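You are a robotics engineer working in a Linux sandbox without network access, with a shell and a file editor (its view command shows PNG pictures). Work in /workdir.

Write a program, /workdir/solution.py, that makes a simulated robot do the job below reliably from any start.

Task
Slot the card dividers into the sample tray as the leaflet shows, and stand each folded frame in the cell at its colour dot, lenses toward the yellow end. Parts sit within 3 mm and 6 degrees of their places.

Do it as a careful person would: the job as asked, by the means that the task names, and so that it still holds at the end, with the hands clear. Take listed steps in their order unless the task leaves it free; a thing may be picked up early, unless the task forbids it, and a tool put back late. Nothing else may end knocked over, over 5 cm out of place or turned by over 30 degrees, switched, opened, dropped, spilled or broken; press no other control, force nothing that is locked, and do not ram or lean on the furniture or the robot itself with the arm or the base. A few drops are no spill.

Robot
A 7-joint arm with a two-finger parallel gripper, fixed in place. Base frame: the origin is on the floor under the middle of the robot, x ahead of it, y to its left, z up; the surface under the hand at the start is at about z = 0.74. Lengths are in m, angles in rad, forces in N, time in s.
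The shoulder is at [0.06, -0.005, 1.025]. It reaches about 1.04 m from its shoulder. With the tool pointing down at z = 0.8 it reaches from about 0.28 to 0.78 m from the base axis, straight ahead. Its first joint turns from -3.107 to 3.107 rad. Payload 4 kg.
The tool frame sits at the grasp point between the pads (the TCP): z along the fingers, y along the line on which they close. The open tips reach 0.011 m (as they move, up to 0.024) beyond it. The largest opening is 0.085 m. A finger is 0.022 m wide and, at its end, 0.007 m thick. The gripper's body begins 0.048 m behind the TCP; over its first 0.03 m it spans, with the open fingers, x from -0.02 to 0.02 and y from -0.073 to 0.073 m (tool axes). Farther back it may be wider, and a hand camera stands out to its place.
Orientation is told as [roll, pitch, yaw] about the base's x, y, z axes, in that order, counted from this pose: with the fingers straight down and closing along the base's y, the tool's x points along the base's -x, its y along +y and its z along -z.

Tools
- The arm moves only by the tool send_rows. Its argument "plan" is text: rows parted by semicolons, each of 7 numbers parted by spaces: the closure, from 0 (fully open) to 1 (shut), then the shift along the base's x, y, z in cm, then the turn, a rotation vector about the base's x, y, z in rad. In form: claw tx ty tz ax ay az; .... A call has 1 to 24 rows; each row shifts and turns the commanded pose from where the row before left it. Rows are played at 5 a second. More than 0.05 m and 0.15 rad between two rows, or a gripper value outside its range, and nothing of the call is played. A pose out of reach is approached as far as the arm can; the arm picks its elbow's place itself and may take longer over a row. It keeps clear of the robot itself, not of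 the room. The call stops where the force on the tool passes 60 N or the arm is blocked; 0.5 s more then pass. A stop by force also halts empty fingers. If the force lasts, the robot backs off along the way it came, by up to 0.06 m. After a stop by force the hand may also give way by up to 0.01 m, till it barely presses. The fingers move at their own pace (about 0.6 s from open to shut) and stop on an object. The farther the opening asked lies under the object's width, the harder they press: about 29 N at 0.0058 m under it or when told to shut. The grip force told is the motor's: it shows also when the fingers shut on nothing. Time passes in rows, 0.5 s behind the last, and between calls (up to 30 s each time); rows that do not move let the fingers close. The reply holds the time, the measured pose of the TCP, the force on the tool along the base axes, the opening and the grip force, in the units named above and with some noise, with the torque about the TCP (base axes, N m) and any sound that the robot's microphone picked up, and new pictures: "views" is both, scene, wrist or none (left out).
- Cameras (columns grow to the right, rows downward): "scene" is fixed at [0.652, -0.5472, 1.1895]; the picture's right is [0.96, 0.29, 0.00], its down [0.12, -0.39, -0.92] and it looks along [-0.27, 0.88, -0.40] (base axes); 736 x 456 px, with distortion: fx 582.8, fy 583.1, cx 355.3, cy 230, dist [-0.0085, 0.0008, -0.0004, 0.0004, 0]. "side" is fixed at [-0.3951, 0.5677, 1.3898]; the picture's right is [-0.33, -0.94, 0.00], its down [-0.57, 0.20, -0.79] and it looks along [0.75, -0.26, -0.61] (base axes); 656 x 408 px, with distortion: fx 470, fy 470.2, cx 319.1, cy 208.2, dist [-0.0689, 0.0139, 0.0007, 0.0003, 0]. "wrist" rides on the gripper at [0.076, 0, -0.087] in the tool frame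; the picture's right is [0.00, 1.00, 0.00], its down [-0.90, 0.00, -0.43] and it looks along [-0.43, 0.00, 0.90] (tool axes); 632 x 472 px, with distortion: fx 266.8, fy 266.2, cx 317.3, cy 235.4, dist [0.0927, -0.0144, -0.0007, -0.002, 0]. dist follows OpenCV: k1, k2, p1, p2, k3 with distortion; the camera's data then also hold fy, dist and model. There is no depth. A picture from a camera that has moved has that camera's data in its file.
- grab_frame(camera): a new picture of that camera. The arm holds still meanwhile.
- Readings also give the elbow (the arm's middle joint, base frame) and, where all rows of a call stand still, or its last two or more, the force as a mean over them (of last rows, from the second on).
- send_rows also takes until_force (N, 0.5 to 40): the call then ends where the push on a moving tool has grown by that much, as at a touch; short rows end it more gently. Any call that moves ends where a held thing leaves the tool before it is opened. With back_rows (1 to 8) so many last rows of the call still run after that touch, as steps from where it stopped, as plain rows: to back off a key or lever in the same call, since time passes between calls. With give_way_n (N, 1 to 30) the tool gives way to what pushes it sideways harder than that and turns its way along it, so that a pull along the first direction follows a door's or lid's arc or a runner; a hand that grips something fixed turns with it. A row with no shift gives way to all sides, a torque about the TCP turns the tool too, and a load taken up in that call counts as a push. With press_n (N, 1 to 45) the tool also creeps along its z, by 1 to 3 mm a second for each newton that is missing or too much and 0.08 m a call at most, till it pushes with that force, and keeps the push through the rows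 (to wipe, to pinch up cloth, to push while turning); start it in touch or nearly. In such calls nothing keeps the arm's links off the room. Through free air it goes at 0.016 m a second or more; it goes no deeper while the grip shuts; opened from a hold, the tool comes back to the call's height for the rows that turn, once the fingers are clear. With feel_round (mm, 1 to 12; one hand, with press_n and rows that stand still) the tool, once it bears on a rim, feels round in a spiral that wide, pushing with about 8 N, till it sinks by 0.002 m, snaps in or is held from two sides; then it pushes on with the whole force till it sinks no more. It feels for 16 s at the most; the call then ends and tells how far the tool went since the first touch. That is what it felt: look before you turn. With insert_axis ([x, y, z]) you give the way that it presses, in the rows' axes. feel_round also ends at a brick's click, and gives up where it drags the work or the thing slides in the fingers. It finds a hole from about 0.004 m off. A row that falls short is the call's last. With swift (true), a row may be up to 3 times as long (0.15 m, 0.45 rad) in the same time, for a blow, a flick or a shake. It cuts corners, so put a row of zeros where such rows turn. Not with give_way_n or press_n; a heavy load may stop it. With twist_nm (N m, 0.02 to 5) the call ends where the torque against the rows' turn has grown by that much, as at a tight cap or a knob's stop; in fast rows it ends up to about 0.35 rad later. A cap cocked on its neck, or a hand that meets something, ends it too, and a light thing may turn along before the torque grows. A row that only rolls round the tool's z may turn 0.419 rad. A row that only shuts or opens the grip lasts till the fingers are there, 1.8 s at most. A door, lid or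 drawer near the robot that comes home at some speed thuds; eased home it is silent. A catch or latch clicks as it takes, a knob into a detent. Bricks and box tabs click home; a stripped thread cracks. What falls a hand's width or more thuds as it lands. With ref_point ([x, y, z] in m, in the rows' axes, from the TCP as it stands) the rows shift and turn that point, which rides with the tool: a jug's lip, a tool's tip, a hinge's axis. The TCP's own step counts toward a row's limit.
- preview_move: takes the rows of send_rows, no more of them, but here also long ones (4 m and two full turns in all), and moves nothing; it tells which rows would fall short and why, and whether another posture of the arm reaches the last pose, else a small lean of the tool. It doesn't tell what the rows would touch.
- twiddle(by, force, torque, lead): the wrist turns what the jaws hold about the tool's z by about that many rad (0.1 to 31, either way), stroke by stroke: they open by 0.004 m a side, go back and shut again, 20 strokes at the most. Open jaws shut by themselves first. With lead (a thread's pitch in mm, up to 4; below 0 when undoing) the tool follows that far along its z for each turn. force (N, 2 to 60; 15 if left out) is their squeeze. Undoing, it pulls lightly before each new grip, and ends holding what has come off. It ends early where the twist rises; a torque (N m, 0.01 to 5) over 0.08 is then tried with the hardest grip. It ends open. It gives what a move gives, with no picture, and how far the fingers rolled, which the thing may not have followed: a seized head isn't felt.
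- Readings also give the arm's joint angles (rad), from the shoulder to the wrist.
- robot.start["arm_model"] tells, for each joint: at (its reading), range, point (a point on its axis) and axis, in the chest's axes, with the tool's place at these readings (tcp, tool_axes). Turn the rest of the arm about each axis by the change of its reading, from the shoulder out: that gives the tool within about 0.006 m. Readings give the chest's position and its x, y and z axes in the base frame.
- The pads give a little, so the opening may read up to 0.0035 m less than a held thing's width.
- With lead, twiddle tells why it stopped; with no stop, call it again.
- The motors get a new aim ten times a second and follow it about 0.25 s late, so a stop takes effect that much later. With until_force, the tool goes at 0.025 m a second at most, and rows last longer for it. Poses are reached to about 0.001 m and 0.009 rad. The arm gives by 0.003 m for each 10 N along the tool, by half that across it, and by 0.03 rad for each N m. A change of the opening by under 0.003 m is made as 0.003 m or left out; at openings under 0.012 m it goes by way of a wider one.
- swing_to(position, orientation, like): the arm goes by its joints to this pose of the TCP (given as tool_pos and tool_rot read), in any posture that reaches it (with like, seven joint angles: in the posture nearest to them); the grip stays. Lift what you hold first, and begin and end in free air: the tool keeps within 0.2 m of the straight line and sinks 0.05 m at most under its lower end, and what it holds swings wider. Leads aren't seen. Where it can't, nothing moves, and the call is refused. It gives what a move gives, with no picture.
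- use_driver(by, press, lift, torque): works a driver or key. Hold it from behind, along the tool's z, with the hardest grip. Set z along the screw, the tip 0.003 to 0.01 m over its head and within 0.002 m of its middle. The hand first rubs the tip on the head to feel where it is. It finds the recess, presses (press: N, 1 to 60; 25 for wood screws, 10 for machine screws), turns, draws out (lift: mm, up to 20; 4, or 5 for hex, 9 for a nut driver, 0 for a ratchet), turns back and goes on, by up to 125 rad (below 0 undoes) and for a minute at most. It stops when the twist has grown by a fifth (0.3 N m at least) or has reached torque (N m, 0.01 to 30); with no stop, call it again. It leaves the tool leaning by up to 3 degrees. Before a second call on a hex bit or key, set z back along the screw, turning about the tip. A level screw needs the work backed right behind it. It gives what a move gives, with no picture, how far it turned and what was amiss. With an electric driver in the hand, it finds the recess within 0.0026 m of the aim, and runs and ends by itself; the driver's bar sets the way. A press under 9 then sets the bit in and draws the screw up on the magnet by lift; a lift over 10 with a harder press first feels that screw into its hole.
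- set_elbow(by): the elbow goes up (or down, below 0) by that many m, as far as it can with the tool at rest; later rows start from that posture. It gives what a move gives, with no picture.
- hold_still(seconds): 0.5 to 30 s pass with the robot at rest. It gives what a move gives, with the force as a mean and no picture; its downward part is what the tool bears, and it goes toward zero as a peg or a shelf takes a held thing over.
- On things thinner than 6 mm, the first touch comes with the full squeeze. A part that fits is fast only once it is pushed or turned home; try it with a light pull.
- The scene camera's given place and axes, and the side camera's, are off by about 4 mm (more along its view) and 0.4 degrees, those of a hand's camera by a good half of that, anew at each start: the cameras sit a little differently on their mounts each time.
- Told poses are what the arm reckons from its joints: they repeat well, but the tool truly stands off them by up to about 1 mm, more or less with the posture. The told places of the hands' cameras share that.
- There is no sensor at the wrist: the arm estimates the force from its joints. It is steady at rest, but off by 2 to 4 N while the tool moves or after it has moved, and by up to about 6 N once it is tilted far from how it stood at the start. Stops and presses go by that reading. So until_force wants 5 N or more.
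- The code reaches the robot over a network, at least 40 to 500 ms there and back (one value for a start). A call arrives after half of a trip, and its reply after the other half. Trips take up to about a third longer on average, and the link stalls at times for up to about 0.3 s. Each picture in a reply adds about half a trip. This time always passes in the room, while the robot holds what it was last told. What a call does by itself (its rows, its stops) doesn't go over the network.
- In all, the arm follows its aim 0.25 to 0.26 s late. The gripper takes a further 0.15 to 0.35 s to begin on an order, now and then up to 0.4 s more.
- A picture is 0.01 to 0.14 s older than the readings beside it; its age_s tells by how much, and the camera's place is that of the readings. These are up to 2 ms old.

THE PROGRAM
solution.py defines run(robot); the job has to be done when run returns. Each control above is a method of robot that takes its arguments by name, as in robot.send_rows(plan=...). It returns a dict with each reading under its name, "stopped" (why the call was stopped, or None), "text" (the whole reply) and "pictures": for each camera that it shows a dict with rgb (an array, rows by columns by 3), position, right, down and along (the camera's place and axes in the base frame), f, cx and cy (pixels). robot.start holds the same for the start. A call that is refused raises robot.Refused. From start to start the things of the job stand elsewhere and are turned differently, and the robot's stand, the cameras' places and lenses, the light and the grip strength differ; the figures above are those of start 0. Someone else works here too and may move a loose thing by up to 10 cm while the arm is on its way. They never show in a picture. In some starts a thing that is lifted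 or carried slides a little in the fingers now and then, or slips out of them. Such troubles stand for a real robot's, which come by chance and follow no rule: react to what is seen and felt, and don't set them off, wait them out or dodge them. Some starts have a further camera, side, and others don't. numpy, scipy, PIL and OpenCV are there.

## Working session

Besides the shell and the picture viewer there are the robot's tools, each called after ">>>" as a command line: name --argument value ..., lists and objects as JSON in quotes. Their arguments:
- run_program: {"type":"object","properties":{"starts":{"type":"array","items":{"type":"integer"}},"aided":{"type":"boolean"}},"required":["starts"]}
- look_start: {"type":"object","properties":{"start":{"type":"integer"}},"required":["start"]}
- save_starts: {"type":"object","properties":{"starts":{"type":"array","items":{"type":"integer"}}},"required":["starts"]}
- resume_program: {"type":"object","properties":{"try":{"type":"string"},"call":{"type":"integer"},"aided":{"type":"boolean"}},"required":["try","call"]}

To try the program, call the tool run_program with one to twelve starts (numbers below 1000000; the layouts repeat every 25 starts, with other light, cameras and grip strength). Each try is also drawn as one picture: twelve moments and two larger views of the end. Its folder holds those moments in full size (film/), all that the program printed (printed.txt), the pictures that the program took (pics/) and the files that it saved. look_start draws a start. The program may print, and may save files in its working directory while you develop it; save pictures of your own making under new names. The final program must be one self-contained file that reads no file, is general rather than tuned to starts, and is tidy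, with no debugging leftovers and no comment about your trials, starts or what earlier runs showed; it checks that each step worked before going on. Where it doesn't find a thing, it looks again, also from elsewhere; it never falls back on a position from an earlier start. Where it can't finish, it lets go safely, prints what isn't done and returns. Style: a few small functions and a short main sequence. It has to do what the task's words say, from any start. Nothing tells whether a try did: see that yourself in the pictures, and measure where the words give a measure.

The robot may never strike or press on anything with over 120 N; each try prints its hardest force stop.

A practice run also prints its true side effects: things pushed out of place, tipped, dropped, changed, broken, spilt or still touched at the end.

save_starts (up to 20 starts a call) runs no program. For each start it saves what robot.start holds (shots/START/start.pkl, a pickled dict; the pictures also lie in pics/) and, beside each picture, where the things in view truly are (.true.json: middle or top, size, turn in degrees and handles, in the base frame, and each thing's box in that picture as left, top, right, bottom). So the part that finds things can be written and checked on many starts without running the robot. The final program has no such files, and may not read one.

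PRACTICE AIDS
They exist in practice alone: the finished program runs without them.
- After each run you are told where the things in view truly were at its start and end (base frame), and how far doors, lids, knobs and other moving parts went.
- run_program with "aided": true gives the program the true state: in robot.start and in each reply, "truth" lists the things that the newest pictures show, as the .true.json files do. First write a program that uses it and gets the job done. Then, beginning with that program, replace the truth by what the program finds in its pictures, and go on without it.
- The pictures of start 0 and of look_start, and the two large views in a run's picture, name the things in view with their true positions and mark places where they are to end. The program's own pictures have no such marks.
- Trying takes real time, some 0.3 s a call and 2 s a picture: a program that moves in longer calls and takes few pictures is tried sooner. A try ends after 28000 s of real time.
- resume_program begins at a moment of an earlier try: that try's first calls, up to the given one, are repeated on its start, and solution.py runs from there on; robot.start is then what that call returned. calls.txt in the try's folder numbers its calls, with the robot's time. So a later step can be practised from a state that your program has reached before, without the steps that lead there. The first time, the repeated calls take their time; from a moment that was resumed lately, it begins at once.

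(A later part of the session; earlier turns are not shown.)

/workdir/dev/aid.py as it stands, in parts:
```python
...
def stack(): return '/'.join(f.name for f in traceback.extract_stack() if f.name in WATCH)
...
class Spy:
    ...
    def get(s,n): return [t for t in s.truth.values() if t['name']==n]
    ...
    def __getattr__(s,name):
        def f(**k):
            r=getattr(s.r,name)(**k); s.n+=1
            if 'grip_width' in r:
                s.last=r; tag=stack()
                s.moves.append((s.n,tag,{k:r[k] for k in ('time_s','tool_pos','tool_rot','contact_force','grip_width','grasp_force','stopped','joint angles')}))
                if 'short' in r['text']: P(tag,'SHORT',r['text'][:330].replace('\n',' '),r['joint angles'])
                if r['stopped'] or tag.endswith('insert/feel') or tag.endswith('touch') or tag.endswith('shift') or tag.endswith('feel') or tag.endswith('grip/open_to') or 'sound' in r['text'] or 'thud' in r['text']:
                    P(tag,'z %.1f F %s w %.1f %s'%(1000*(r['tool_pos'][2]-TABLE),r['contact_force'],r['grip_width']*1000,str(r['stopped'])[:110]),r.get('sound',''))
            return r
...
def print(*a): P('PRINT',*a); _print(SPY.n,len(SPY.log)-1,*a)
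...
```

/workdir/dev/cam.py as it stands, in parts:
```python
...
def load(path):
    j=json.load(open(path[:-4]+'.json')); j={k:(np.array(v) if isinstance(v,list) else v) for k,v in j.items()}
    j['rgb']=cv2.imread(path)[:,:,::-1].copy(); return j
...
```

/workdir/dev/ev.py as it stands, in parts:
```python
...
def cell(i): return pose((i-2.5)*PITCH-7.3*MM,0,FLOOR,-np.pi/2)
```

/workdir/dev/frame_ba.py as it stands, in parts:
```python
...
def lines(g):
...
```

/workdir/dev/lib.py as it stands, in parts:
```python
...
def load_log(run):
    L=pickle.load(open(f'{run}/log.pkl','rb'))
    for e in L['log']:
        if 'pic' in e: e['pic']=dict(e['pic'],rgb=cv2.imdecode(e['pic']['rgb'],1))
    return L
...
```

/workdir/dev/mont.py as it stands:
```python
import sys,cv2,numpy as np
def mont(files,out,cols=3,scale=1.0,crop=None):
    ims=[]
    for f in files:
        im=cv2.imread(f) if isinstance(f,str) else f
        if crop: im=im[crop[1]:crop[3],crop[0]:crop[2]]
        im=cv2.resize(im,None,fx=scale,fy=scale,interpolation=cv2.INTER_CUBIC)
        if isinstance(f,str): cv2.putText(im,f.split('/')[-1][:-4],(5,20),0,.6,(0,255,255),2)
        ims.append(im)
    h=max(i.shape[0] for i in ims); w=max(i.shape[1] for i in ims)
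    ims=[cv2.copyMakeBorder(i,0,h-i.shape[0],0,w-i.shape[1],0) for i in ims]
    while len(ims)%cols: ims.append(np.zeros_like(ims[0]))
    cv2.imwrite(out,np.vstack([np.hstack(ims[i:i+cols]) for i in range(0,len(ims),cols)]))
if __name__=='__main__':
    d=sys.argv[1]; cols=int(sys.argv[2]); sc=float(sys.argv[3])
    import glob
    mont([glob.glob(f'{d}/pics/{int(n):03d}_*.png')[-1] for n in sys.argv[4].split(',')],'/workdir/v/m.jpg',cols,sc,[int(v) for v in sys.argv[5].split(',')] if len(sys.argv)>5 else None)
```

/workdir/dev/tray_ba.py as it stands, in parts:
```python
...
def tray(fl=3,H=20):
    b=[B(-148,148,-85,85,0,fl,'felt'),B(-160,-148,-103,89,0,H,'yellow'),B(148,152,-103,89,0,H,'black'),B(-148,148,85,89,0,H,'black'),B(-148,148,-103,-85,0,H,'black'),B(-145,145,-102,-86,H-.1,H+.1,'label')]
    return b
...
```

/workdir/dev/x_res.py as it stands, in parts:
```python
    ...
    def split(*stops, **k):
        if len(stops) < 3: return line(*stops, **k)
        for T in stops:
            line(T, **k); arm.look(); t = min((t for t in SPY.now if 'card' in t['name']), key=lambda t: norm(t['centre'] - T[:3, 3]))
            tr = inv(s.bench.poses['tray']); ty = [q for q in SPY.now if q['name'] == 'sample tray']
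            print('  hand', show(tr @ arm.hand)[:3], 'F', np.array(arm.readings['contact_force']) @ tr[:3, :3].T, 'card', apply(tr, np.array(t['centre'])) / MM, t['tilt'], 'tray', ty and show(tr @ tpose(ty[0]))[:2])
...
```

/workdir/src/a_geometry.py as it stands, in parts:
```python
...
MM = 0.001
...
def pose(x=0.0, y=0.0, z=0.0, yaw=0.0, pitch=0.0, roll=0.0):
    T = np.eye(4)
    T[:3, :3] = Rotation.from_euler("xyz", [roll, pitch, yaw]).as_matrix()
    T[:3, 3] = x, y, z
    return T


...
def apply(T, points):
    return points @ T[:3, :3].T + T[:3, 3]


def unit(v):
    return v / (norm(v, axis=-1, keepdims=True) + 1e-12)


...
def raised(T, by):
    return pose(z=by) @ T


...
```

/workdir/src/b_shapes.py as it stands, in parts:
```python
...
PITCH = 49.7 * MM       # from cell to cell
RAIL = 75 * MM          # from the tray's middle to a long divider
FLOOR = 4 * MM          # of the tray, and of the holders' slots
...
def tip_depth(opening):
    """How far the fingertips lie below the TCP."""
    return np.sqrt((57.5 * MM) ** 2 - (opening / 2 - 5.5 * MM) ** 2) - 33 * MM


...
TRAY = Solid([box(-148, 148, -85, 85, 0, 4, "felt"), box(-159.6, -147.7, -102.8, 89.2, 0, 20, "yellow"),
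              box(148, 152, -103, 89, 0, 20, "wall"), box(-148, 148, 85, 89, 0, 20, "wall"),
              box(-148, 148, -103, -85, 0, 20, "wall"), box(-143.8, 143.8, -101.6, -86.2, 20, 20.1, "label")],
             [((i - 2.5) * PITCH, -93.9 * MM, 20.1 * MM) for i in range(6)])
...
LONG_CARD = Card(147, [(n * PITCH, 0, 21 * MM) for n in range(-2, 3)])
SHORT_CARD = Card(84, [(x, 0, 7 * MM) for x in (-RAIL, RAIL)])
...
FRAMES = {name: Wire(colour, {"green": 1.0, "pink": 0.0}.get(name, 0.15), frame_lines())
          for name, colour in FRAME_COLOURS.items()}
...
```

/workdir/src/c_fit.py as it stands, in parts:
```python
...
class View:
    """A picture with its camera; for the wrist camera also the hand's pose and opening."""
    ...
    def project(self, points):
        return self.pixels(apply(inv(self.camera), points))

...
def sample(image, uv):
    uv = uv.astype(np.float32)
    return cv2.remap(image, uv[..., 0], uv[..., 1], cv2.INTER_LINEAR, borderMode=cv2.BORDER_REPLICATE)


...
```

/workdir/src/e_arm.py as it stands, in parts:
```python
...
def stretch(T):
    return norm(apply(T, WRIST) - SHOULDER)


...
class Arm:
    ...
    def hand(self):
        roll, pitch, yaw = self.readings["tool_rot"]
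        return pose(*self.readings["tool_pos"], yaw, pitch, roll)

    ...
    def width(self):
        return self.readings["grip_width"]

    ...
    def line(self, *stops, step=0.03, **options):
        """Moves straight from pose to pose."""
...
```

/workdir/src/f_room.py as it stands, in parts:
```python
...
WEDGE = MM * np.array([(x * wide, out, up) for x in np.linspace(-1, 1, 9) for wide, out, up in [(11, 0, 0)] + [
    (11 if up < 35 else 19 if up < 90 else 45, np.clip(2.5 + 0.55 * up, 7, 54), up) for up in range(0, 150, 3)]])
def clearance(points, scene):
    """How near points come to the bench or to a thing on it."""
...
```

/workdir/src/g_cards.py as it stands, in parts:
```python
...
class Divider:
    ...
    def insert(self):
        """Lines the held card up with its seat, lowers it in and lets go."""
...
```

```bash
cd /workdir/dev; cat sf.py; python3 sf.py 040_start138 16,17,32,33 1.3; grep -h "insert/feel" ../runs/040_start1*/log.txt | cut -c1-140
```

```text
from lib import *
# sf.py RUN n1,n2 [scale] [names] [crop]: draws the best fits in the pictures
SH={'tray':TRAY,'lcard':LONG_CARD,'scard':SHORT_CARD,'lhold':LONG_HOLDER,'shold':SHORT_HOLDER,**FRAMES}
SEATS=[(LONG_CARD,pose(0,y,FLOOR,np.pi)) for y in (RAIL,-RAIL)]+[(SHORT_CARD,pose((n-2)*PITCH,0,FLOOR,np.pi/2)) for n in range(5)]
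def view_of(L,n):
    e=L['log'][n]; return View(e['pic'],L['mount'],e['width'])
if __name__=='__main__':
    L=load_log(glob.glob(f'/workdir/runs/{sys.argv[1]}*')[0]); sc=float(sys.argv[3]) if len(sys.argv)>3 else 1.5; ims=[]
    for n in map(int,sys.argv[2].split(',')):
        v=view_of(L,n); top={}
        for nm,T0,T,share,ends,count in L['log'][n].get('fits',[]):
            if nm in SH and share>top.get(nm,(0,))[0]: top[nm]=(share,T)
        want=sys.argv[4].split(',') if len(sys.argv)>4 and sys.argv[4]!='-' else [k for k in top if k!='tray' or len(top)==1]
        im=draw(v,[(SH[k],T,[(c,T@p) for c,p in SEATS] if k=='tray' else ()) for k,(s,T) in top.items() if k in want],sc)
        if len(sys.argv)>5: a,b,c,d=[int(int(x)*sc) for x in sys.argv[5].split(',')]; im=im[b:d,a:c].copy()
        cv2.putText(im,str(n),(5,20),0,.6,(0,255,255),2); ims.append(im)
    mont(ims,'/workdir/v/m.jpg',min(2,len(ims)))
46 16 insert/feel z 47.9 F [-1.1, 3.0, -1.3] w 2.5 None 
70 21 insert/feel z 47.8 F [1.5, 1.6, 0.5] w 2.5 None 
91 26 insert/feel z 50.5 F [0.9, -1.4, -1.5] w 2.5 stopped in row 7: the force on the tool changed by as much as was asked; the commanded po
111 31 insert/feel z 40.8 F [1.0, -1.4, -2.1] w 2.5 None 
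132 36 insert/feel z 40.5 F [-0.4, -1.6, 0.1] w 2.5 None 
152 41 insert/feel z 40.5 F [-0.6, -2.2, 0.0] w 2.5 None 
177 46 insert/feel z 40.8 F [-1.4, -1.6, -0.3] w 2.5 None 
44 16 insert/feel z 51.6 F [0.2, 1.8, 1.2] w 2.4 stopped in row 9: the force on the tool changed by as much as was asked; the commanded pose
98 29 insert/feel z 49.5 F [-3.2, 1.0, 2.6] w 2.4 None 
119 34 insert/feel z 47.8 F [-2.4, 3.8, -0.1] w 2.4 None 
141 39 insert/feel z 39.8 F [1.2, 1.8, -0.6] w 2.4 None 
163 44 insert/feel z 40.6 F [-0.9, 0.9, -1.3] w 2.4 None 
186 49 insert/feel z 54.2 F [-0.5, 1.2, -0.3] w 2.4 stopped in row 7: the force on the tool changed by as much as was asked; the commanded p
205 54 insert/feel z 39.3 F [0.5, 0.7, -2.0] w 2.4 None 
223 59 insert/feel z 40.3 F [-0.1, 0.0, -0.8] w 2.4 None 
45 16 insert/feel z 49.8 F [-2.5, 0.0, 4.7] w 2.7 None 
87 24 insert/feel z 49.7 F [-2.2, -0.4, 1.9] w 2.7 stopped in row 9: the force on the tool changed by as much as was asked; the commanded po
124 32 insert/feel z 55.4 F [1.6, -0.7, 0.6] w 2.4 stopped in row 6: the force on the tool changed by as much as was asked; the commanded po
166 40 insert/feel z 54.9 F [0.5, -0.9, 2.6] w 2.4 stopped in row 8: the force on the tool changed by as much as was asked; the commanded po
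208 48 insert/feel z 49.7 F [0.7, -1.0, 1.1] w 2.4 stopped in row 9: the force on the tool changed by as much as was asked; the commanded po
250 56 insert/feel z 48.0 F [-0.7, 0.0, 2.1] w 2.4 None 
292 66 insert/feel z 47.7 F [-1.3, 1.7, 2.2] w 2.4 None 
316 71 insert/feel z 53.7 F [1.6, 1.5, 1.8] w 2.4 stopped in row 7: the force on the tool changed by as much as was asked; the commanded pos
368 82 insert/feel z 56.1 F [3.4, 0.8, 0.4] w 2.4 stopped in row 7: the force on the tool changed by as much as was asked; the commanded pos
389 87 insert/feel z 41.7 F [-0.2, -1.3, 4.8] w 2.4 None 
413 92 insert/feel z 40.5 F [1.5, -0.5, 2.4] w 2.4 None 
438 97 insert/feel z 58.7 F [-0.1, -1.2, 0.9] w 2.4 stopped in row 6: the force on the tool changed by as much as was asked; the commanded p
```

View /workdir/v/m.jpg

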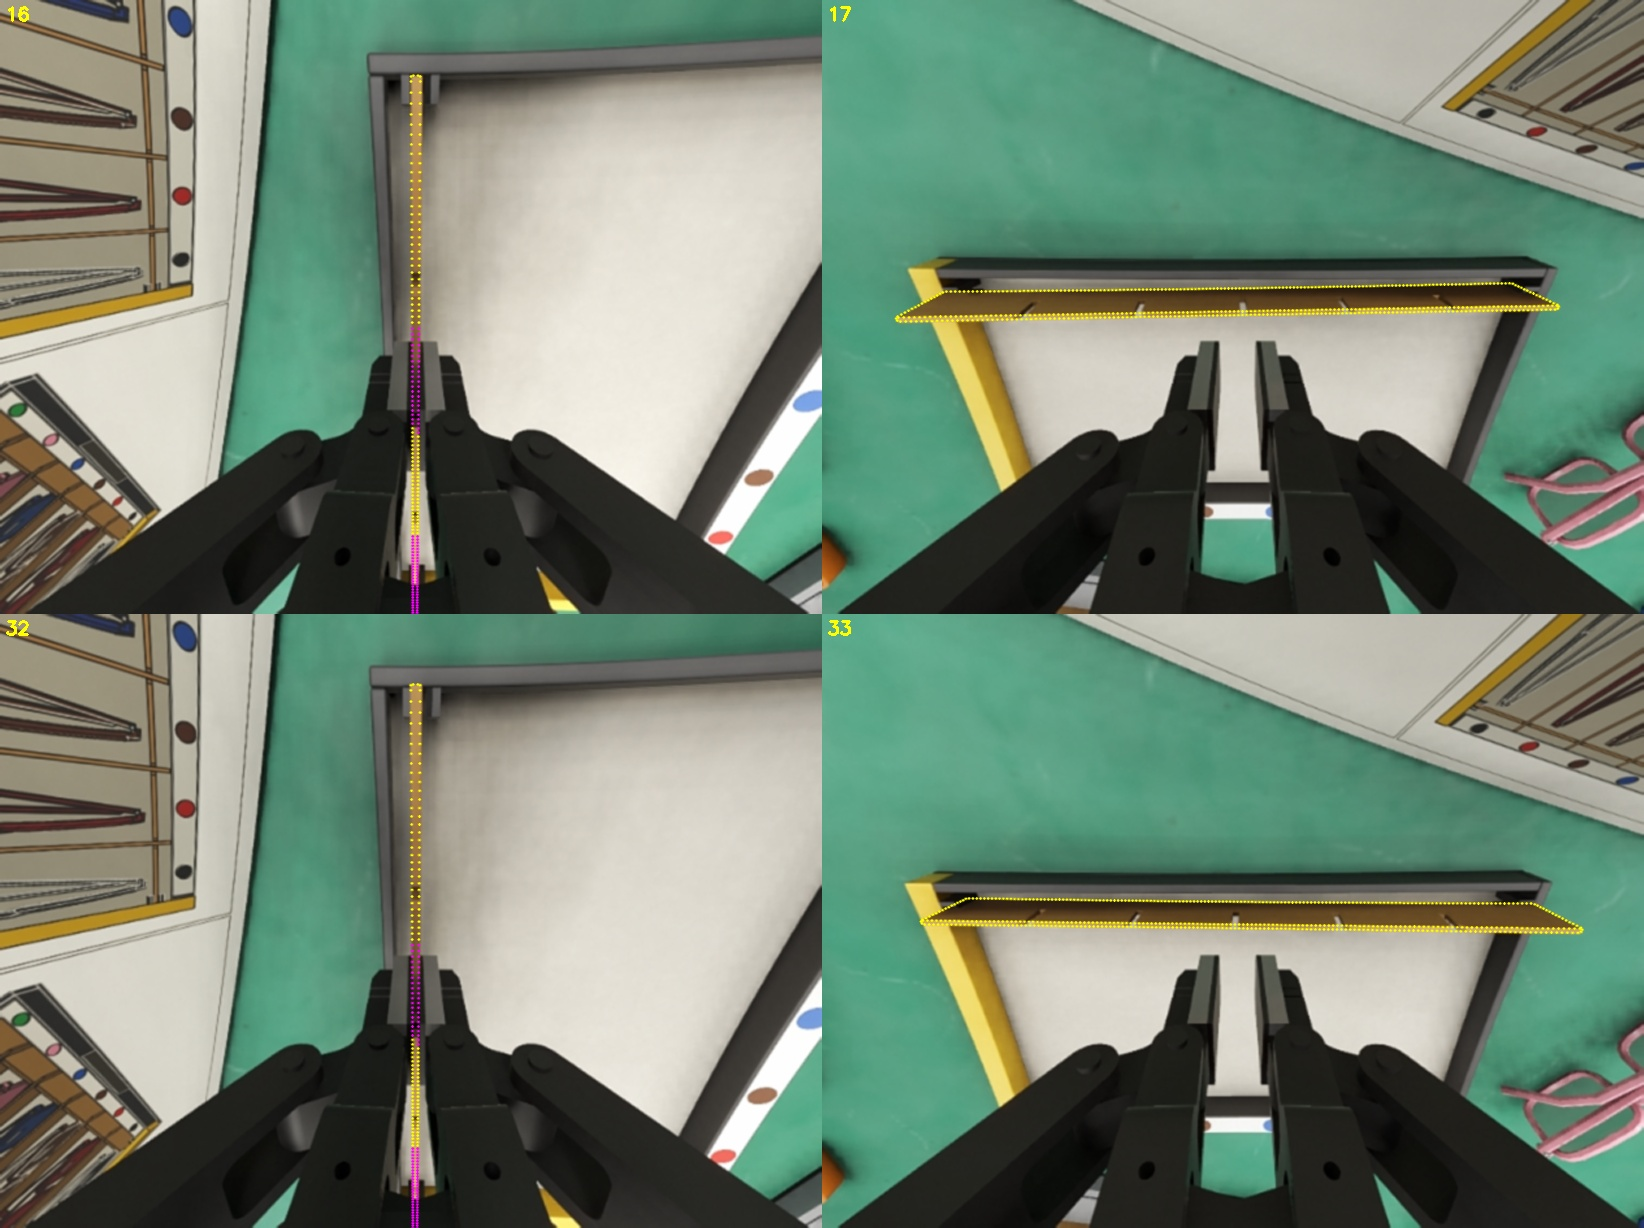

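```bash
cd /workdir/dev; cat > t_ins.py <<'EOF'
from lib import *
import collections
stat=collections.Counter()
for run in sorted(sum([glob.glob(f'/workdir/runs/{r}*') for r in sys.argv[1:]],[])):
    if not os.path.exists(run+'/log.pkl'): continue
    L=pickle.load(open(run+'/log.pkl','rb')); lines=open(run+'/log.txt').read().split('\n'); log=L['log']
    name=None; last=None
    for k,l in enumerate(lines):
        w=l.split()
        if len(w)>2 and w[2]=='MOVE': name=' '.join(w[3:])
        if len(w)>2 and w[2].endswith('insert/feel'): last=(int(w[0]),int(w[1]),l)
        if ' HOME ' in l and 'divider' in l and last:
            ok=l.strip().endswith('True'); kind=name.split()[0]; stat[kind,ok]+=1
            if not ok:
                n=int(w[1]); e=log[n]; tray=[f for f in e['fits'] if f[0]=='tray'][-1][2]
                fs=[f for f in e['fits'] if 'card' in f[0]]; f=max(fs,key=lambda f:f[3]); h=.147 if kind=='long' else .084
                nxt=[x for x in log[n+1:n+8] if 'loose' in x]
                s=''
                if nxt:
                    ff=[f for f in nxt[0]['fits'] if 'card' in f[0]][-1]; tr=nxt[0]['loose'][4]['tray']
                    E=apply(inv(tr)@ff[2],np.array([[-h,0,0],[h,0,0]]))/MM; E=E[np.argsort(-E[:,0] if kind=='long' else E[:,1])]
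                    s=str(E.round(1).tolist())
                ih=[x for x in lines[:k] if 'insert/in_hand' in x][-1].split('true')[-1]
                print(run[-12:],name[:1],name[-1],last[0],last[2].split('feel')[1][:38],'stop' if 'stopped' in last[2] else '    ',s,ih)
            last=None
print(stat)
EOF
python3 t_ins.py 020 021 022 037 038 040 | cut -c1-220
```

```text
Traceback (most recent call last):
  File "/workdir/dev/t_ins.py", line 23, in <module>
    ih=[x for x in lines[:k] if 'insert/in_hand' in x][-1].split('true')[-1]
       ~~~~~~~~~~~~~~~~~~~~~~~~~~~~~~~~~~~~~~~~~~~~~~~^^^^
IndexError: list index out of range
```

```bash
cd /workdir/dev; sed -i "s/ih=\[x for x in lines\[:k\] if 'insert\/in_hand' in x\]/ih=(['']+[x for x in lines[:k] if 'insert\/in_hand' in x])/" t_ins.py; python3 t_ins.py 020 021 022 037 038 040 | cut -c1-220
```

```text
/020_start17 s 1 88  z 54.5 F [-1.9, -0.2, 3.7] w 2.4 stop stop  
/020_start17 s 2 133  z 55.4 F [-0.3, -0.6, 3.5] w 2.4 stop stop  
/020_start17 s 2 148  z 61.8 F [-1.0, -0.5, 1.8] w 2.4 stop stop  
/020_start18 s 4 230  z 51.7 F [0.6, -3.5, -0.6] w 2.4 stop stop  
/020_start18 s 4 251  z 48.2 F [0.1, -2.7, -0.4] w 2.4 stop stop  
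/020_start23 s 2 116  z 52.8 F [0.1, -0.7, 0.6] w 2.4 stopp stop  
/020_start23 s 2 136  z 67.0 F [-0.5, -1.7, 1.2] w 2.4 stop stop  
/020_start24 l 1 49  z 47.0 F [-2.9, -1.5, 2.2] w 2.8 None       
/020_start24 s 5 197  z 56.0 F [-0.2, 1.2, 2.2] w 2.4 stopp stop  
/021_start23 s 3 140  z 39.4 F [0.2, -0.1, 1.1] w 2.4 None         -0.0 -0.4 0.1 yaw -0.1 tilt 0
/038_start24 l 1 72  z 47.5 F [-2.4, 2.3, 2.7] w 2.4 None       [[146.0, 74.5, 2.8], [-147.5, 77.9, 19.3]]  [-1.6  -0.24  0.12] yaw 0.1 tilt 2/2
/038_start24 l 1 107  z 47.7 F [-2.2, 1.3, 2.3] w 2.4 None       [[146.2, 74.3, 2.7], [-147.3, 76.8, 20.0]]  [-0.99  0.08  0.26] yaw -0.3 tilt 2/2
040_start119 l 1 44  z 51.6 F [0.2, 1.8, 1.2] w 2.4 stoppe stop [[146.6, 73.4, 5.1], [-146.4, 68.5, 28.9]]  [-0.49 -0.36 -0.16] yaw 0.3 tilt 11/11
040_start138 l 1 45  z 49.8 F [-2.5, 0.0, 4.7] w 2.7 None       [[146.8, 74.2, 4.1], [-146.6, 76.7, 21.5]]  [-0.13  0.82 -0.11] yaw -0.2 tilt 2/2
040_start138 l 1 87  z 49.7 F [-2.2, -0.4, 1.9] w 2.7 stop stop [[146.8, 74.0, 4.0], [-146.7, 77.2, 21.4]]  [ 0.02 -0.43  0.19] yaw -0.6 tilt 2/2
040_start138 l 1 124  z 55.4 F [1.6, -0.7, 0.6] w 2.4 stopp stop [[147.2, 77.7, 20.2], [-146.5, 73.7, 6.4]]  [-0.27  0.2  -3.82] yaw -0.4 tilt 2/1
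040_start138 l 1 166  z 54.9 F [0.5, -0.9, 2.6] w 2.4 stopp stop [[150.3, 76.0, 19.8], [-143.4, 73.6, 6.9]]  [-0.35  0.54  0.41] yaw -0.3 tilt 2/2
040_start138 l 1 208  z 49.7 F [0.7, -1.0, 1.1] w 2.4 stopp stop [[146.9, 74.2, 3.6], [-146.5, 77.7, 21.7]]  [-0.59 -0.06 -0.85] yaw -0.4 tilt 2/2
Counter({('short', True): 92, ('long', True): 46, ('short', False): 9, ('long', False): 9})
```

```bash
cd /workdir/dev; python3 sf.py 040_start110 57,58 1.3; cat > t_room.py <<'EOF'
from lib import *
SEATS=[(LONG_CARD,pose(0,y,FLOOR,np.pi)) for y in (RAIL,-RAIL)]+[(SHORT_CARD,pose((n-2)*PITCH,0,FLOOR,np.pi/2)) for n in range(5)]
def gap(hand,opening,scene):
    finger = WEDGE + [0, opening / 2, -tip_depth(opening)]
    return [round(clearance(apply(hand, finger * [1, side, 1]), scene)/MM,1) for side in (1, -1)]
rows=[]
for run in sorted(sum([glob.glob(f'/workdir/runs/{r}*') for r in sys.argv[1:]],[])):
    if not os.path.exists(run+'/log.pkl'): continue
    L=pickle.load(open(run+'/log.pkl','rb')); log=L['log']
    for i,(n,tag,m) in enumerate(L['moves']):
        if tag.endswith('carry/set_down/touch/feel'):
            e=[e for e in log if e['call']<n][-1]; tray=[f for f in e['fits'] if f[0]=='tray'][-1][2]; f=e['fits'][-1]
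            if f[0] not in FRAMES: continue
            v=View(dict(e['pic'],rgb=np.zeros((4,4,3))),L['mount'],e['width']); held=inv(v.hand)@f[2]
            k=list(FRAMES).index(f[0]); cell=pose((k-2.5)*PITCH-7.3*MM,0,FLOOR,-np.pi/2); H=tray@cell@inv(held)
            z=inv(held)[:3,2]; nx=L['moves'][i+1][2]
            rows.append((abs(z[1]),run[-11:],f[0],'lean x %.0f y %.0f'%(np.degrees(np.arcsin(z[0])),np.degrees(np.arcsin(z[1]))),'w %.1f'%(m['grip_width']/MM),gap(H,m['grip_width'],[(TRAY,tray)]+[(c,tray@p) for c,p in SEATS]),'dz %.1f'%((m['tool_pos'][2]-H[2,3])/MM),'STOP' if m['stopped'] else '',nx['contact_force'],'st %.3f'%stretch(raised(H,.033))))
for r in sorted(rows)[::-1][:45]: print(*r[1:])
print(len(rows),[r[1:] for r in rows if r[7]][:3])
EOF
python3 t_room.py 012 013 014 015 016 017 018 019 020 021 022 040
```

```text
Traceback (most recent call last):
  File "/workdir/dev/t_room.py", line 12, in <module>
    e=[e for e in log if e['call']<n][-1]; tray=[f for f in e['fits'] if f[0]=='tray'][-1][2]; f=e['fits'][-1]
                                                ~~~~~~~~~~~~~~~~~~~~~~~~~~~~~~~~~~~~~~^^^^
IndexError: list index out of range
```

View /workdir/v/m.jpg

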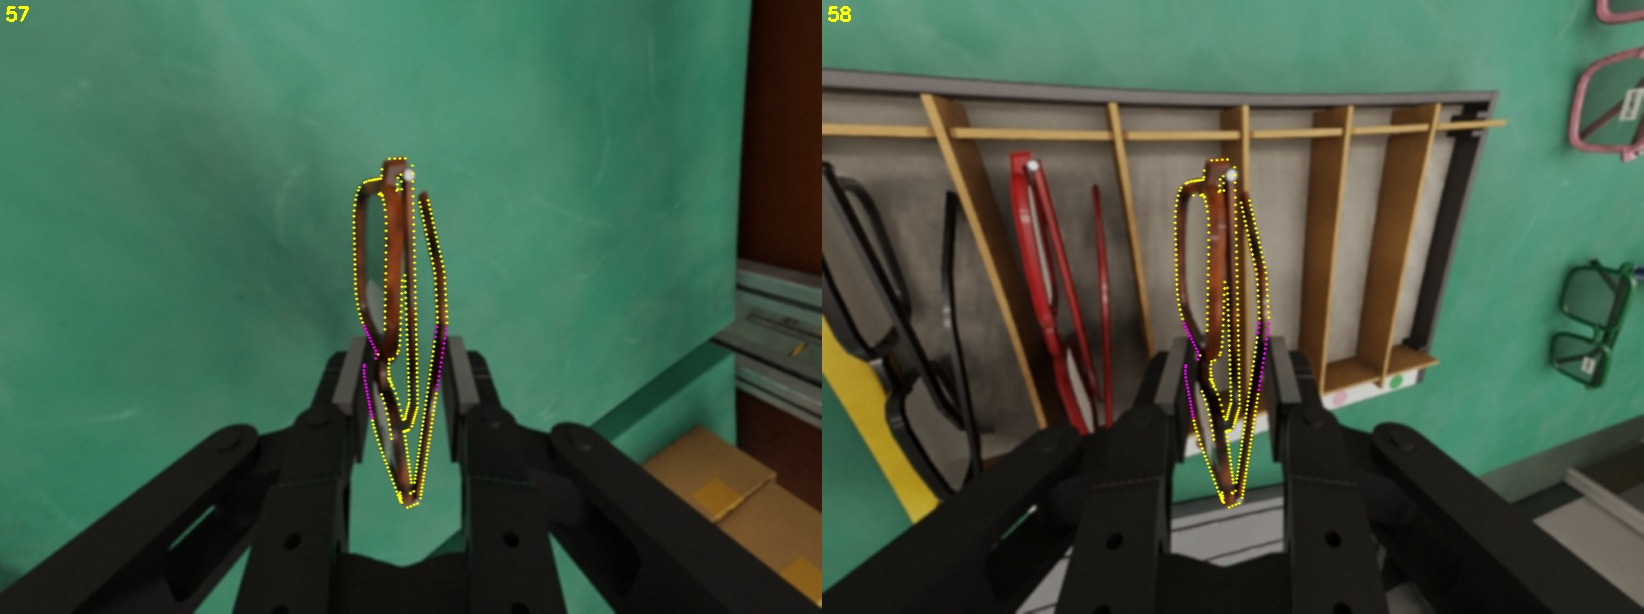

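```bash
cd /workdir/dev; python3 - <<'EOF'
s=open('t_room.py').read()
s=s.replace("e=[e for e in log if e['call']<n][-1]; tray=","e=[e for e in log if e['call']<n][-1]\n            if not [f for f in e.get('fits',[]) if f[0]=='tray']: continue\n            tray=")
open('t_room.py','w').write(s)
EOF
python3 t_room.py 012 013 014 015 016 017 018 019 020 021 022 040 | cut -c1-600; awk '$1>=262 && $1<=392' ../runs/040_start119/log.txt | cut -c1-190 | grep -v "touch\|is_home"
```

```text
40_start110 brown lean x -0 y -23 w 26.7 [np.float64(5.8), np.float64(-0.0)] dz 6.8 STOP [-0.7, -1.8, -1.1] st 0.520
40_start110 brown lean x 0 y -22 w 27.3 [np.float64(5.4), np.float64(-0.2)] dz 6.5 STOP [-0.7, -1.2, -0.2] st 0.517
40_start110 brown lean x -0 y -22 w 27.3 [np.float64(5.2), np.float64(-0.1)] dz 7.2 STOP [-0.1, -0.1, -1.4] st 0.518
40_start110 brown lean x -0 y -22 w 26.7 [np.float64(5.3), np.float64(-0.2)] dz 7.3 STOP [-0.2, -0.3, -1.5] st 0.520
40_start110 brown lean x 0 y -21 w 27.3 [np.float64(5.2), np.float64(-0.2)] dz 6.8 STOP [-0.7, -1.1, -1.4] st 0.515
40_start110 brown lean x 0 y -20 w 27.3 [np.float64(5.0), np.float64(-0.2)] dz 6.9 STOP [-0.2, -2.0, -2.6] st 0.515
020_start31 brown lean x -29 y -7 w 23.6 [np.float64(7.8), np.float64(0.3)] dz 2.0  [4.7, -1.5, 2.5] st 0.668
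020_start18 pink lean x -1 y 2 w 24.0 [np.float64(5.6), np.float64(2.8)] dz 12.8 STOP [0.5, -2.2, -0.7] st 0.571
019_start15 blue lean x 2 y 2 w 23.9 [np.float64(5.4), np.float64(3.0)] dz 2.1  [3.6, 0.8, 2.2] st 0.541
021_start43 black lean x 10 y -2 w 23.9 [np.float64(6.5), np.float64(6.7)] dz 2.1  [0.9, 0.2, 2.0] st 0.543
40_start119 black lean x 9 y -2 w 24.0 [np.float64(6.5), np.float64(6.3)] dz 2.5  [0.7, 1.2, 1.5] st 0.690
020_start31 pink lean x 1 y 2 w 24.0 [np.float64(2.1), np.float64(6.1)] dz 2.0  [-1.2, 1.4, 2.1] st 0.530
020_start18 brown lean x 1 y 2 w 24.0 [np.float64(6.2), np.float64(1.9)] dz 14.0 STOP [2.7, -2.3, -0.6] st 0.558
020_start18 pink lean x -1 y 2 w 24.0 [np.float64(5.4), np.float64(2.8)] dz 13.9 STOP [0.5, -1.5, -0.5] st 0.570
020_start17 brown lean x -11 y 2 w 24.0 [np.float64(5.1), np.float64(2.0)] dz 1.9  [-1.0, -0.1, 3.9] st 0.591
020_start18 brown lean x 1 y 2 w 24.0 [np.float64(6.2), np.float64(1.9)] dz 13.4 STOP [1.8, -3.0, -2.4] st 0.558
020_start18 pink lean x 1 y 2 w 24.0 [np.float64(5.9), np.float64(2.4)] dz 14.3 STOP [1.7, -1.3, -2.5] st 0.552
020_start32 brown lean x 11 y -1 w 24.0 [np.float64(6.0), np.float64(1.3)] dz 2.1  [0.3, -0.3, 0.4] st 0.503
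019_start15 black lean x 1 y 1 w 23.9 [np.float64(5.4), np.float64(6.7)] dz 0.9  [2.4, -0.4, -0.1] st 0.548
020_start18 brown lean x 1 y 1 w 24.0 [np.float64(6.2), np.float64(2.0)] dz 13.9 STOP [0.6, -3.0, -0.7] st 0.560
020_start18 black lean x 16 y -1 w 23.2 [np.float64(6.9), np.float64(4.8)] dz 16.6 STOP [0.4, -5.2, -2.6] st 0.509
020_start18 brown lean x 1 y 1 w 24.0 [np.float64(6.2), np.float64(2.0)] dz 13.9 STOP [2.0, -2.4, -1.3] st 0.557
020_start18 brown lean x 2 y 1 w 24.0 [np.float64(6.2), np.float64(2.0)] dz 13.6 STOP [1.9, -1.9, 0.0] st 0.557
021_start31 pink lean x 1 y 1 w 24.0 [np.float64(2.2), np.float64(5.6)] dz 2.0  [0.9, 1.5, 3.2] st 0.528
021_start43 red lean x 1 y 1 w 23.9 [np.float64(6.2), np.float64(2.3)] dz 2.3  [-0.2, 2.2, 5.4] st 0.571
021_start23 brown lean x -9 y 1 w 24.0 [np.float64(4.5), np.float64(2.1)] dz 1.5  [-0.5, -0.2, 3.3] st 0.705
020_start18 pink lean x -1 y 1 w 24.0 [np.float64(5.6), np.float64(2.7)] dz 13.7 STOP [0.2, -0.9, -0.2] st 0.570
020_start22 pink lean x 1 y 1 w 24.1 [np.float64(5.9), np.float64(2.2)] dz 1.3  [-1.0, 2.0, 4.0] st 0.510
020_start23 brown lean x -9 y 1 w 23.6 [np.float64(5.8), np.float64(1.4)] dz 1.8  [-0.7, -1.6, 3.7] st 0.706
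020_start18 red lean x 1 y 1 w 24.0 [np.float64(6.0), np.float64(2.2)] dz 16.2 STOP [1.1, 0.2, -1.8] st 0.571
020_start17 red lean x 1 y 1 w 24.0 [np.float64(6.4), np.float64(2.0)] dz 2.0  [-0.9, -0.2, 5.0] st 0.518
020_start22 brown lean x -10 y 1 w 24.1 [np.float64(5.0), np.float64(2.2)] dz 2.1  [0.2, -0.1, 2.9] st 0.572
020_start24 pink lean x -3 y 1 w 24.0 [np.float64(3.0), np.float64(5.7)] dz 2.6  [-0.1, 3.2, 4.6] st 0.573
020_start32 black lean x 1 y 1 w 24.0 [np.float64(6.1), np.float64(8.0)] dz 1.5  [-0.5, 0.0, -0.6] st 0.593
021_start43 brown lean x 1 y 1 w 23.9 [np.float64(6.2), np.float64(2.3)] dz 2.7  [0.0, 0.3, 3.8] st 0.559
020_start17 pink lean x 1 y 1 w 24.0 [np.float64(5.4), np.float64(2.0)] dz 2.0  [-0.3, -0.6, 3.6] st 0.550
40_start110 pink lean x 0 y 1 w 23.9 [np.float64(5.8), np.float64(1.8)] dz 2.0  [-0.3, 0.7, 4.4] st 0.526
020_start18 red lean x 1 y 1 w 24.0 [np.float64(6.1), np.float64(2.2)] dz 16.1 STOP [0.4, -2.6, -2.9] st 0.571
020_start25 pink lean x 1 y 1 w 24.0 [np.float64(6.3), np.float64(2.1)] dz 1.0  [-0.3, -0.7, 1.9] st 0.548
021_start23 pink lean x -0 y 1 w 23.6 [np.float64(5.2), np.float64(2.4)] dz 1.2  [-2.0, -4.5, 4.7] st 0.663
020_start18 blue lean x 1 y 1 w 24.0 [np.float64(1.3), np.float64(6.0)] dz 11.7 STOP [1.7, -0.4, -1.4] st 0.555
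021_start32 black lean x 1 y 1 w 24.0 [np.float64(6.3), np.float64(8.1)] dz 1.4  [1.4, 0.8, -0.9] st 0.593
020_start18 blue lean x -1 y 1 w 24.0 [np.float64(2.5), np.float64(6.0)] dz 11.3 STOP [0.1, -0.8, -1.4] st 0.569
021_start32 pink lean x 1 y 1 w 24.0 [np.float64(5.9), np.float64(2.2)] dz 2.4  [-0.4, 0.7, -1.0] st 0.514
020_start18 pink lean x 0 y 1 w 24.0 [np.float64(5.8), np.float64(2.5)] dz 14.0 STOP [-2.6, -0.8, -2.9] st 0.557
120 [('020_start18', 'black', 'lean x 11 y 0', 'w 24.0', [np.float64(5.5), np.float64(5.2)], 'dz 16.6', 'STOP', [-0.6, -2.7, -3.9], 'st 0.536'), ('020_start18', 'red', 'lean x 1 y 1', 'w 24.0', [np.float64(6.1), np.float64(2.2)], 'dz 16.1', 'STOP', [0.4, -2.6, -2.9], 'st 0.571'), ('020_start18', 'brown', 'lean x 2 y 0', 'w 23.2', [np.float64(6.9), np.float64(0.9)], 'dz 13.9', 'STOP', [0.4, -2.8, -2.1], 'st 0.553')]
262 67 carry/visit tray 0.91 0.95 129 d [-0.12  0.1   0.62 -0.01 -0.04  0.  ] true -0.9 1.0 -0.6 yaw 0.5 tilt 0
262 67 carry/visit tray 0.92 0.95 130 d [-0.12  0.1   0.63 -0.01 -0.04  0.  ] true -0.9 1.0 -0.6 yaw 0.5 tilt 0
262 67 carry/in_hand red 0.84 0.83 302 d [ 0.37  0.09 -0.77  0.08 -0.81  0.82] true -1.3 -0.1 0.8 yaw -0.2 tilt 0
270 68 HOME red frame True
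270 68 MOVE brown frame
273 69 take brown 0.90 0.59 282 d [-0.81  0.82  0.13 -0.04 -0.01 -0.45] true 0.8 0.2 -0.1 yaw -0.0 tilt 0
280 69 take/pinch/grip/open_to z 45.7 F [-0.8, 2.9, 1.9] w 24.4 None 
282 70 take/in_hand brown 0.96 0.33 341 d [-1.22  5.9   1.49 10.29 -1.62  4.86] true 0.4 -3.8 -1.3 yaw -0.2 tilt 11
282 70 PRINT STAGE brown frame
285 71 stage/in_hand brown 0.87 0.33 302 d [-0.59 -0.76  0.81 -0.45 -1.97 -1.64] true 3.0 1.2 -3.2 yaw 0.0 tilt 2
294 72 take brown 0.79 0.62 331 d [ 1.46 -0.38  0.03 -0.01  0.01  0.74] true 0.4 1.1 -0.0 yaw 0.3 tilt 0
302 72 take/pinch/grip/open_to z 60.2 F [0.1, 0.7, -0.9] w 24.0 None 
304 73 take/in_hand brown 0.73 0.55 253 d [-1.19  0.44 -0.66  1.12  1.61  1.25] true 2.0 0.1 0.6 yaw 0.1 tilt 2
304 73 PRINT STAGE brown frame
306 74 stage/in_hand brown 0.75 0.17 257 d [ 0.72  0.13  2.58  0.17 -2.61  0.13] true 0.3 0.2 -3.1 yaw -0.0 tilt 1
315 75 take brown 0.79 0.57 329 d [ 0.67 -1.23  0.   -0.02  0.    0.37] true 1.1 1.4 -0.0 yaw -0.3 tilt 0
322 75 take/pinch/grip/open_to z 60.1 F [-0.6, 1.6, 0.2] w 24.0 None 
324 76 take/in_hand brown 0.74 0.50 248 d [-1.1   0.63 -0.85  1.52  1.48  1.18] true 2.0 -0.5 1.2 yaw 0.6 tilt 2
324 76 PRINT STAGE brown frame
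326 77 stage/in_hand brown 0.73 0.75 242 d [-1.44  0.21  2.42  0.19  3.17 -0.13] true 2.9 -0.1 -2.4 yaw 0.2 tilt 1
335 78 take brown 0.78 0.57 325 d [ 2.04  1.05  0.04 -0.02  0.    1.43] true 0.1 1.3 -0.0 yaw -0.4 tilt 0
343 78 take/pinch/grip/open_to z 60.3 F [0.3, 2.5, -0.6] w 24.0 None 
345 79 take/in_hand brown 0.76 0.67 251 d [-1.5   0.07 -0.62  1.5   1.68  1.02] true 2.5 -0.2 1.1 yaw 0.8 tilt 2
345 79 PRINT STAGE brown frame
347 80 stage/in_hand brown 0.74 0.67 242 d [-1.51  0.19  2.42  0.18  3.23 -0.12] true 3.1 0.2 -2.8 yaw 0.2 tilt 1
356 81 HOME brown frame False
356 81 MOVE blue frame
358 82 take blue 0.91 0.83 350 d [ 1.86  0.69  0.2  -0.07 -0.01 -0.06] true -1.3 0.2 -0.2 yaw -0.1 tilt 0
366 82 take/pinch/grip/open_to z 47.4 F [-0.1, 0.0, -0.4] w 24.0 None 
368 83 take/in_hand blue 0.94 0.75 337 d [-0.05 -0.34  0.41  0.02 -0.33  1.33] true -0.9 0.6 0.3 yaw 0.6 tilt 0
371 84 carry/visit tray 0.72 0.73 146 d [-0.54 -0.96  0.25  0.08 -0.02  0.12] true -0.4 1.5 -0.3 yaw 0.3 tilt 0
371 84 carry/visit tray 0.73 0.73 146 d [-0.53 -0.92  0.25  0.07 -0.02  0.11] true -0.4 1.5 -0.3 yaw 0.3 tilt 0
371 84 carry/in_hand blue 0.91 0.75 325 d [ 0.44  0.22 -0.52  0.38 -0.83  0.85] true -1.4 -0.1 0.0 yaw 0.3 tilt 1
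380 85 HOME blue frame True
380 85 MOVE pink frame
382 86 take pink 0.79 0.66 295 d [-1.02 -0.09  0.29 -0.01 -0.01 -0.04] true 0.9 1.5 -0.3 yaw 0.2 tilt 0
390 86 take/pinch/grip/open_to z 46.1 F [0.0, 2.3, -1.0] w 24.4 None 
392 87 take/in_hand pink 0.89 0.75 287 d [0.18 0.85 0.4  1.67 0.7  1.14] true 0.1 0.7 -2.9 yaw 0.1 tilt 2
392 87 PRINT STAGE pink frame
392 87 PRINT TROUBLE stage there is no free place to set it down
```

```bash
cd /workdir/dev; cat > t_rib.py <<'EOF'
from lib import *
L=load_log('/workdir/runs/040_start138'); ims=[]
for n in (15,16,66,):
    e=L['log'][n]; v=View(e['pic'],L['mount'],e['width']); v.rgb=e['pic']['rgb'].astype(np.float32)
    tray=[f for f in e['fits'] if f[0]=='tray'][-1][2]; s=np.sign((inv(tray)@v.hand)[1,3])
    ys=np.arange(60,92,.05)*MM*s; xs=np.arange(156,130,-.05)*MM
    P=np.stack(np.meshgrid(ys,xs),-1)[...,::-1]; P=np.insert(P,2,.020,-1)
    im=np.uint8(np.clip(sample(v.rgb,v.project(apply(tray,P)))*1.3,0,255))[:,:,::-1].copy()
    for y in range(60,92): cv2.line(im,((y-60)*20,0),((y-60)*20,25 if y%5==0 else 10),(0,0,255),1)
    for x in range(130,157): cv2.line(im,(0,(156-x)*20),(25 if x%5==0 else 10,(156-x)*20),(0,0,255),1)
    ims.append(im)
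mont(ims,'/workdir/v/m.jpg',3)
EOF
python3 t_rib.py
```

```text
(no output)
```

View /workdir/v/m.jpg

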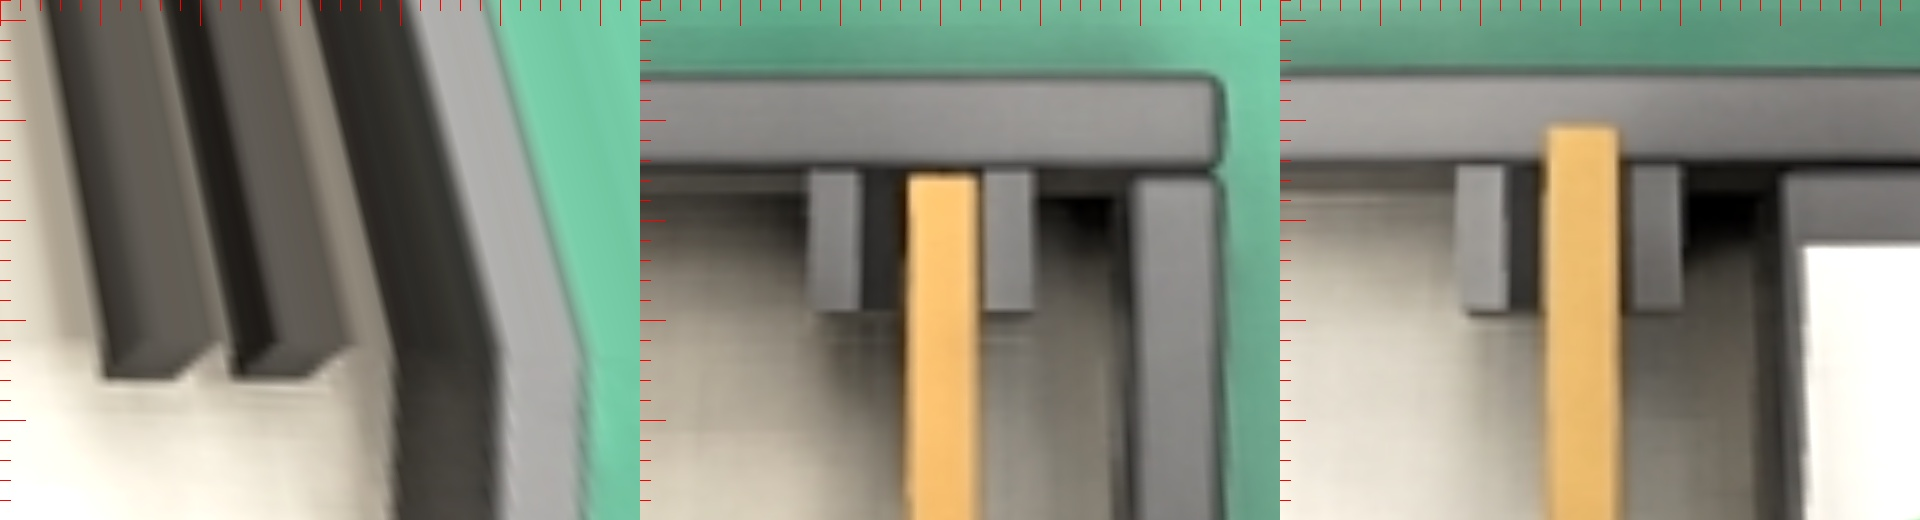

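```bash
cd /workdir/dev; cat > t_notch.py <<'EOF'
from lib import *
ims=[]
for run,name in (('040_start138','scard'),('038_start19','scard'),('038_start16','scard'),('038_start16','lcard'),('038_start19','lcard')):
  L=load_log('/workdir/runs/'+run); c=0
  for n,e in enumerate(L['log']):
    fs=[f for f in e.get('fits',[]) if f[0]==name and f[3]>.85]
    if 'loose' not in e or not fs or c>=2: continue
    T=fs[-1][2]; vs=[View(x['pic'],L['mount'],x['width']) for x in L['log'][n-2:n+1]]
    for v,x in zip(vs,L['log'][n-2:n+1]): v.rgb=x['pic']['rgb'].astype(np.float32)
    v=max(vs,key=lambda v:abs(unit(apply(inv(T),v.eye))[1]))
    if abs(unit(apply(inv(T),v.eye))[1])<.75: continue
    c+=1; h=90 if name=='scard' else 150; s=1800/(2*h)
    P=np.stack(np.meshgrid(np.arange(-h,h,1/s)*MM,np.arange(32,-4,-1/s)*MM),-1); P=np.insert(P,1,np.sign(apply(inv(T),v.eye)[1])*MM,-1)
    im=np.uint8(np.clip(sample(v.rgb,v.project(apply(T,P))),0,255))[:,:,::-1].copy()
    for x in ((-84,-75,75,84) if name=='scard' else (-147,-99.4,-49.7,0,49.7,99.4,147)): cv2.line(im,(int((x+h)*s),0),(int((x+h)*s),1000),(0,0,255),1)
    ims.append(im)
cv2.imwrite('/workdir/v/m.jpg',np.vstack([i[:,:1800] for i in ims][:6]))
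EOF
python3 t_notch.py
```

```text
(no output)
```

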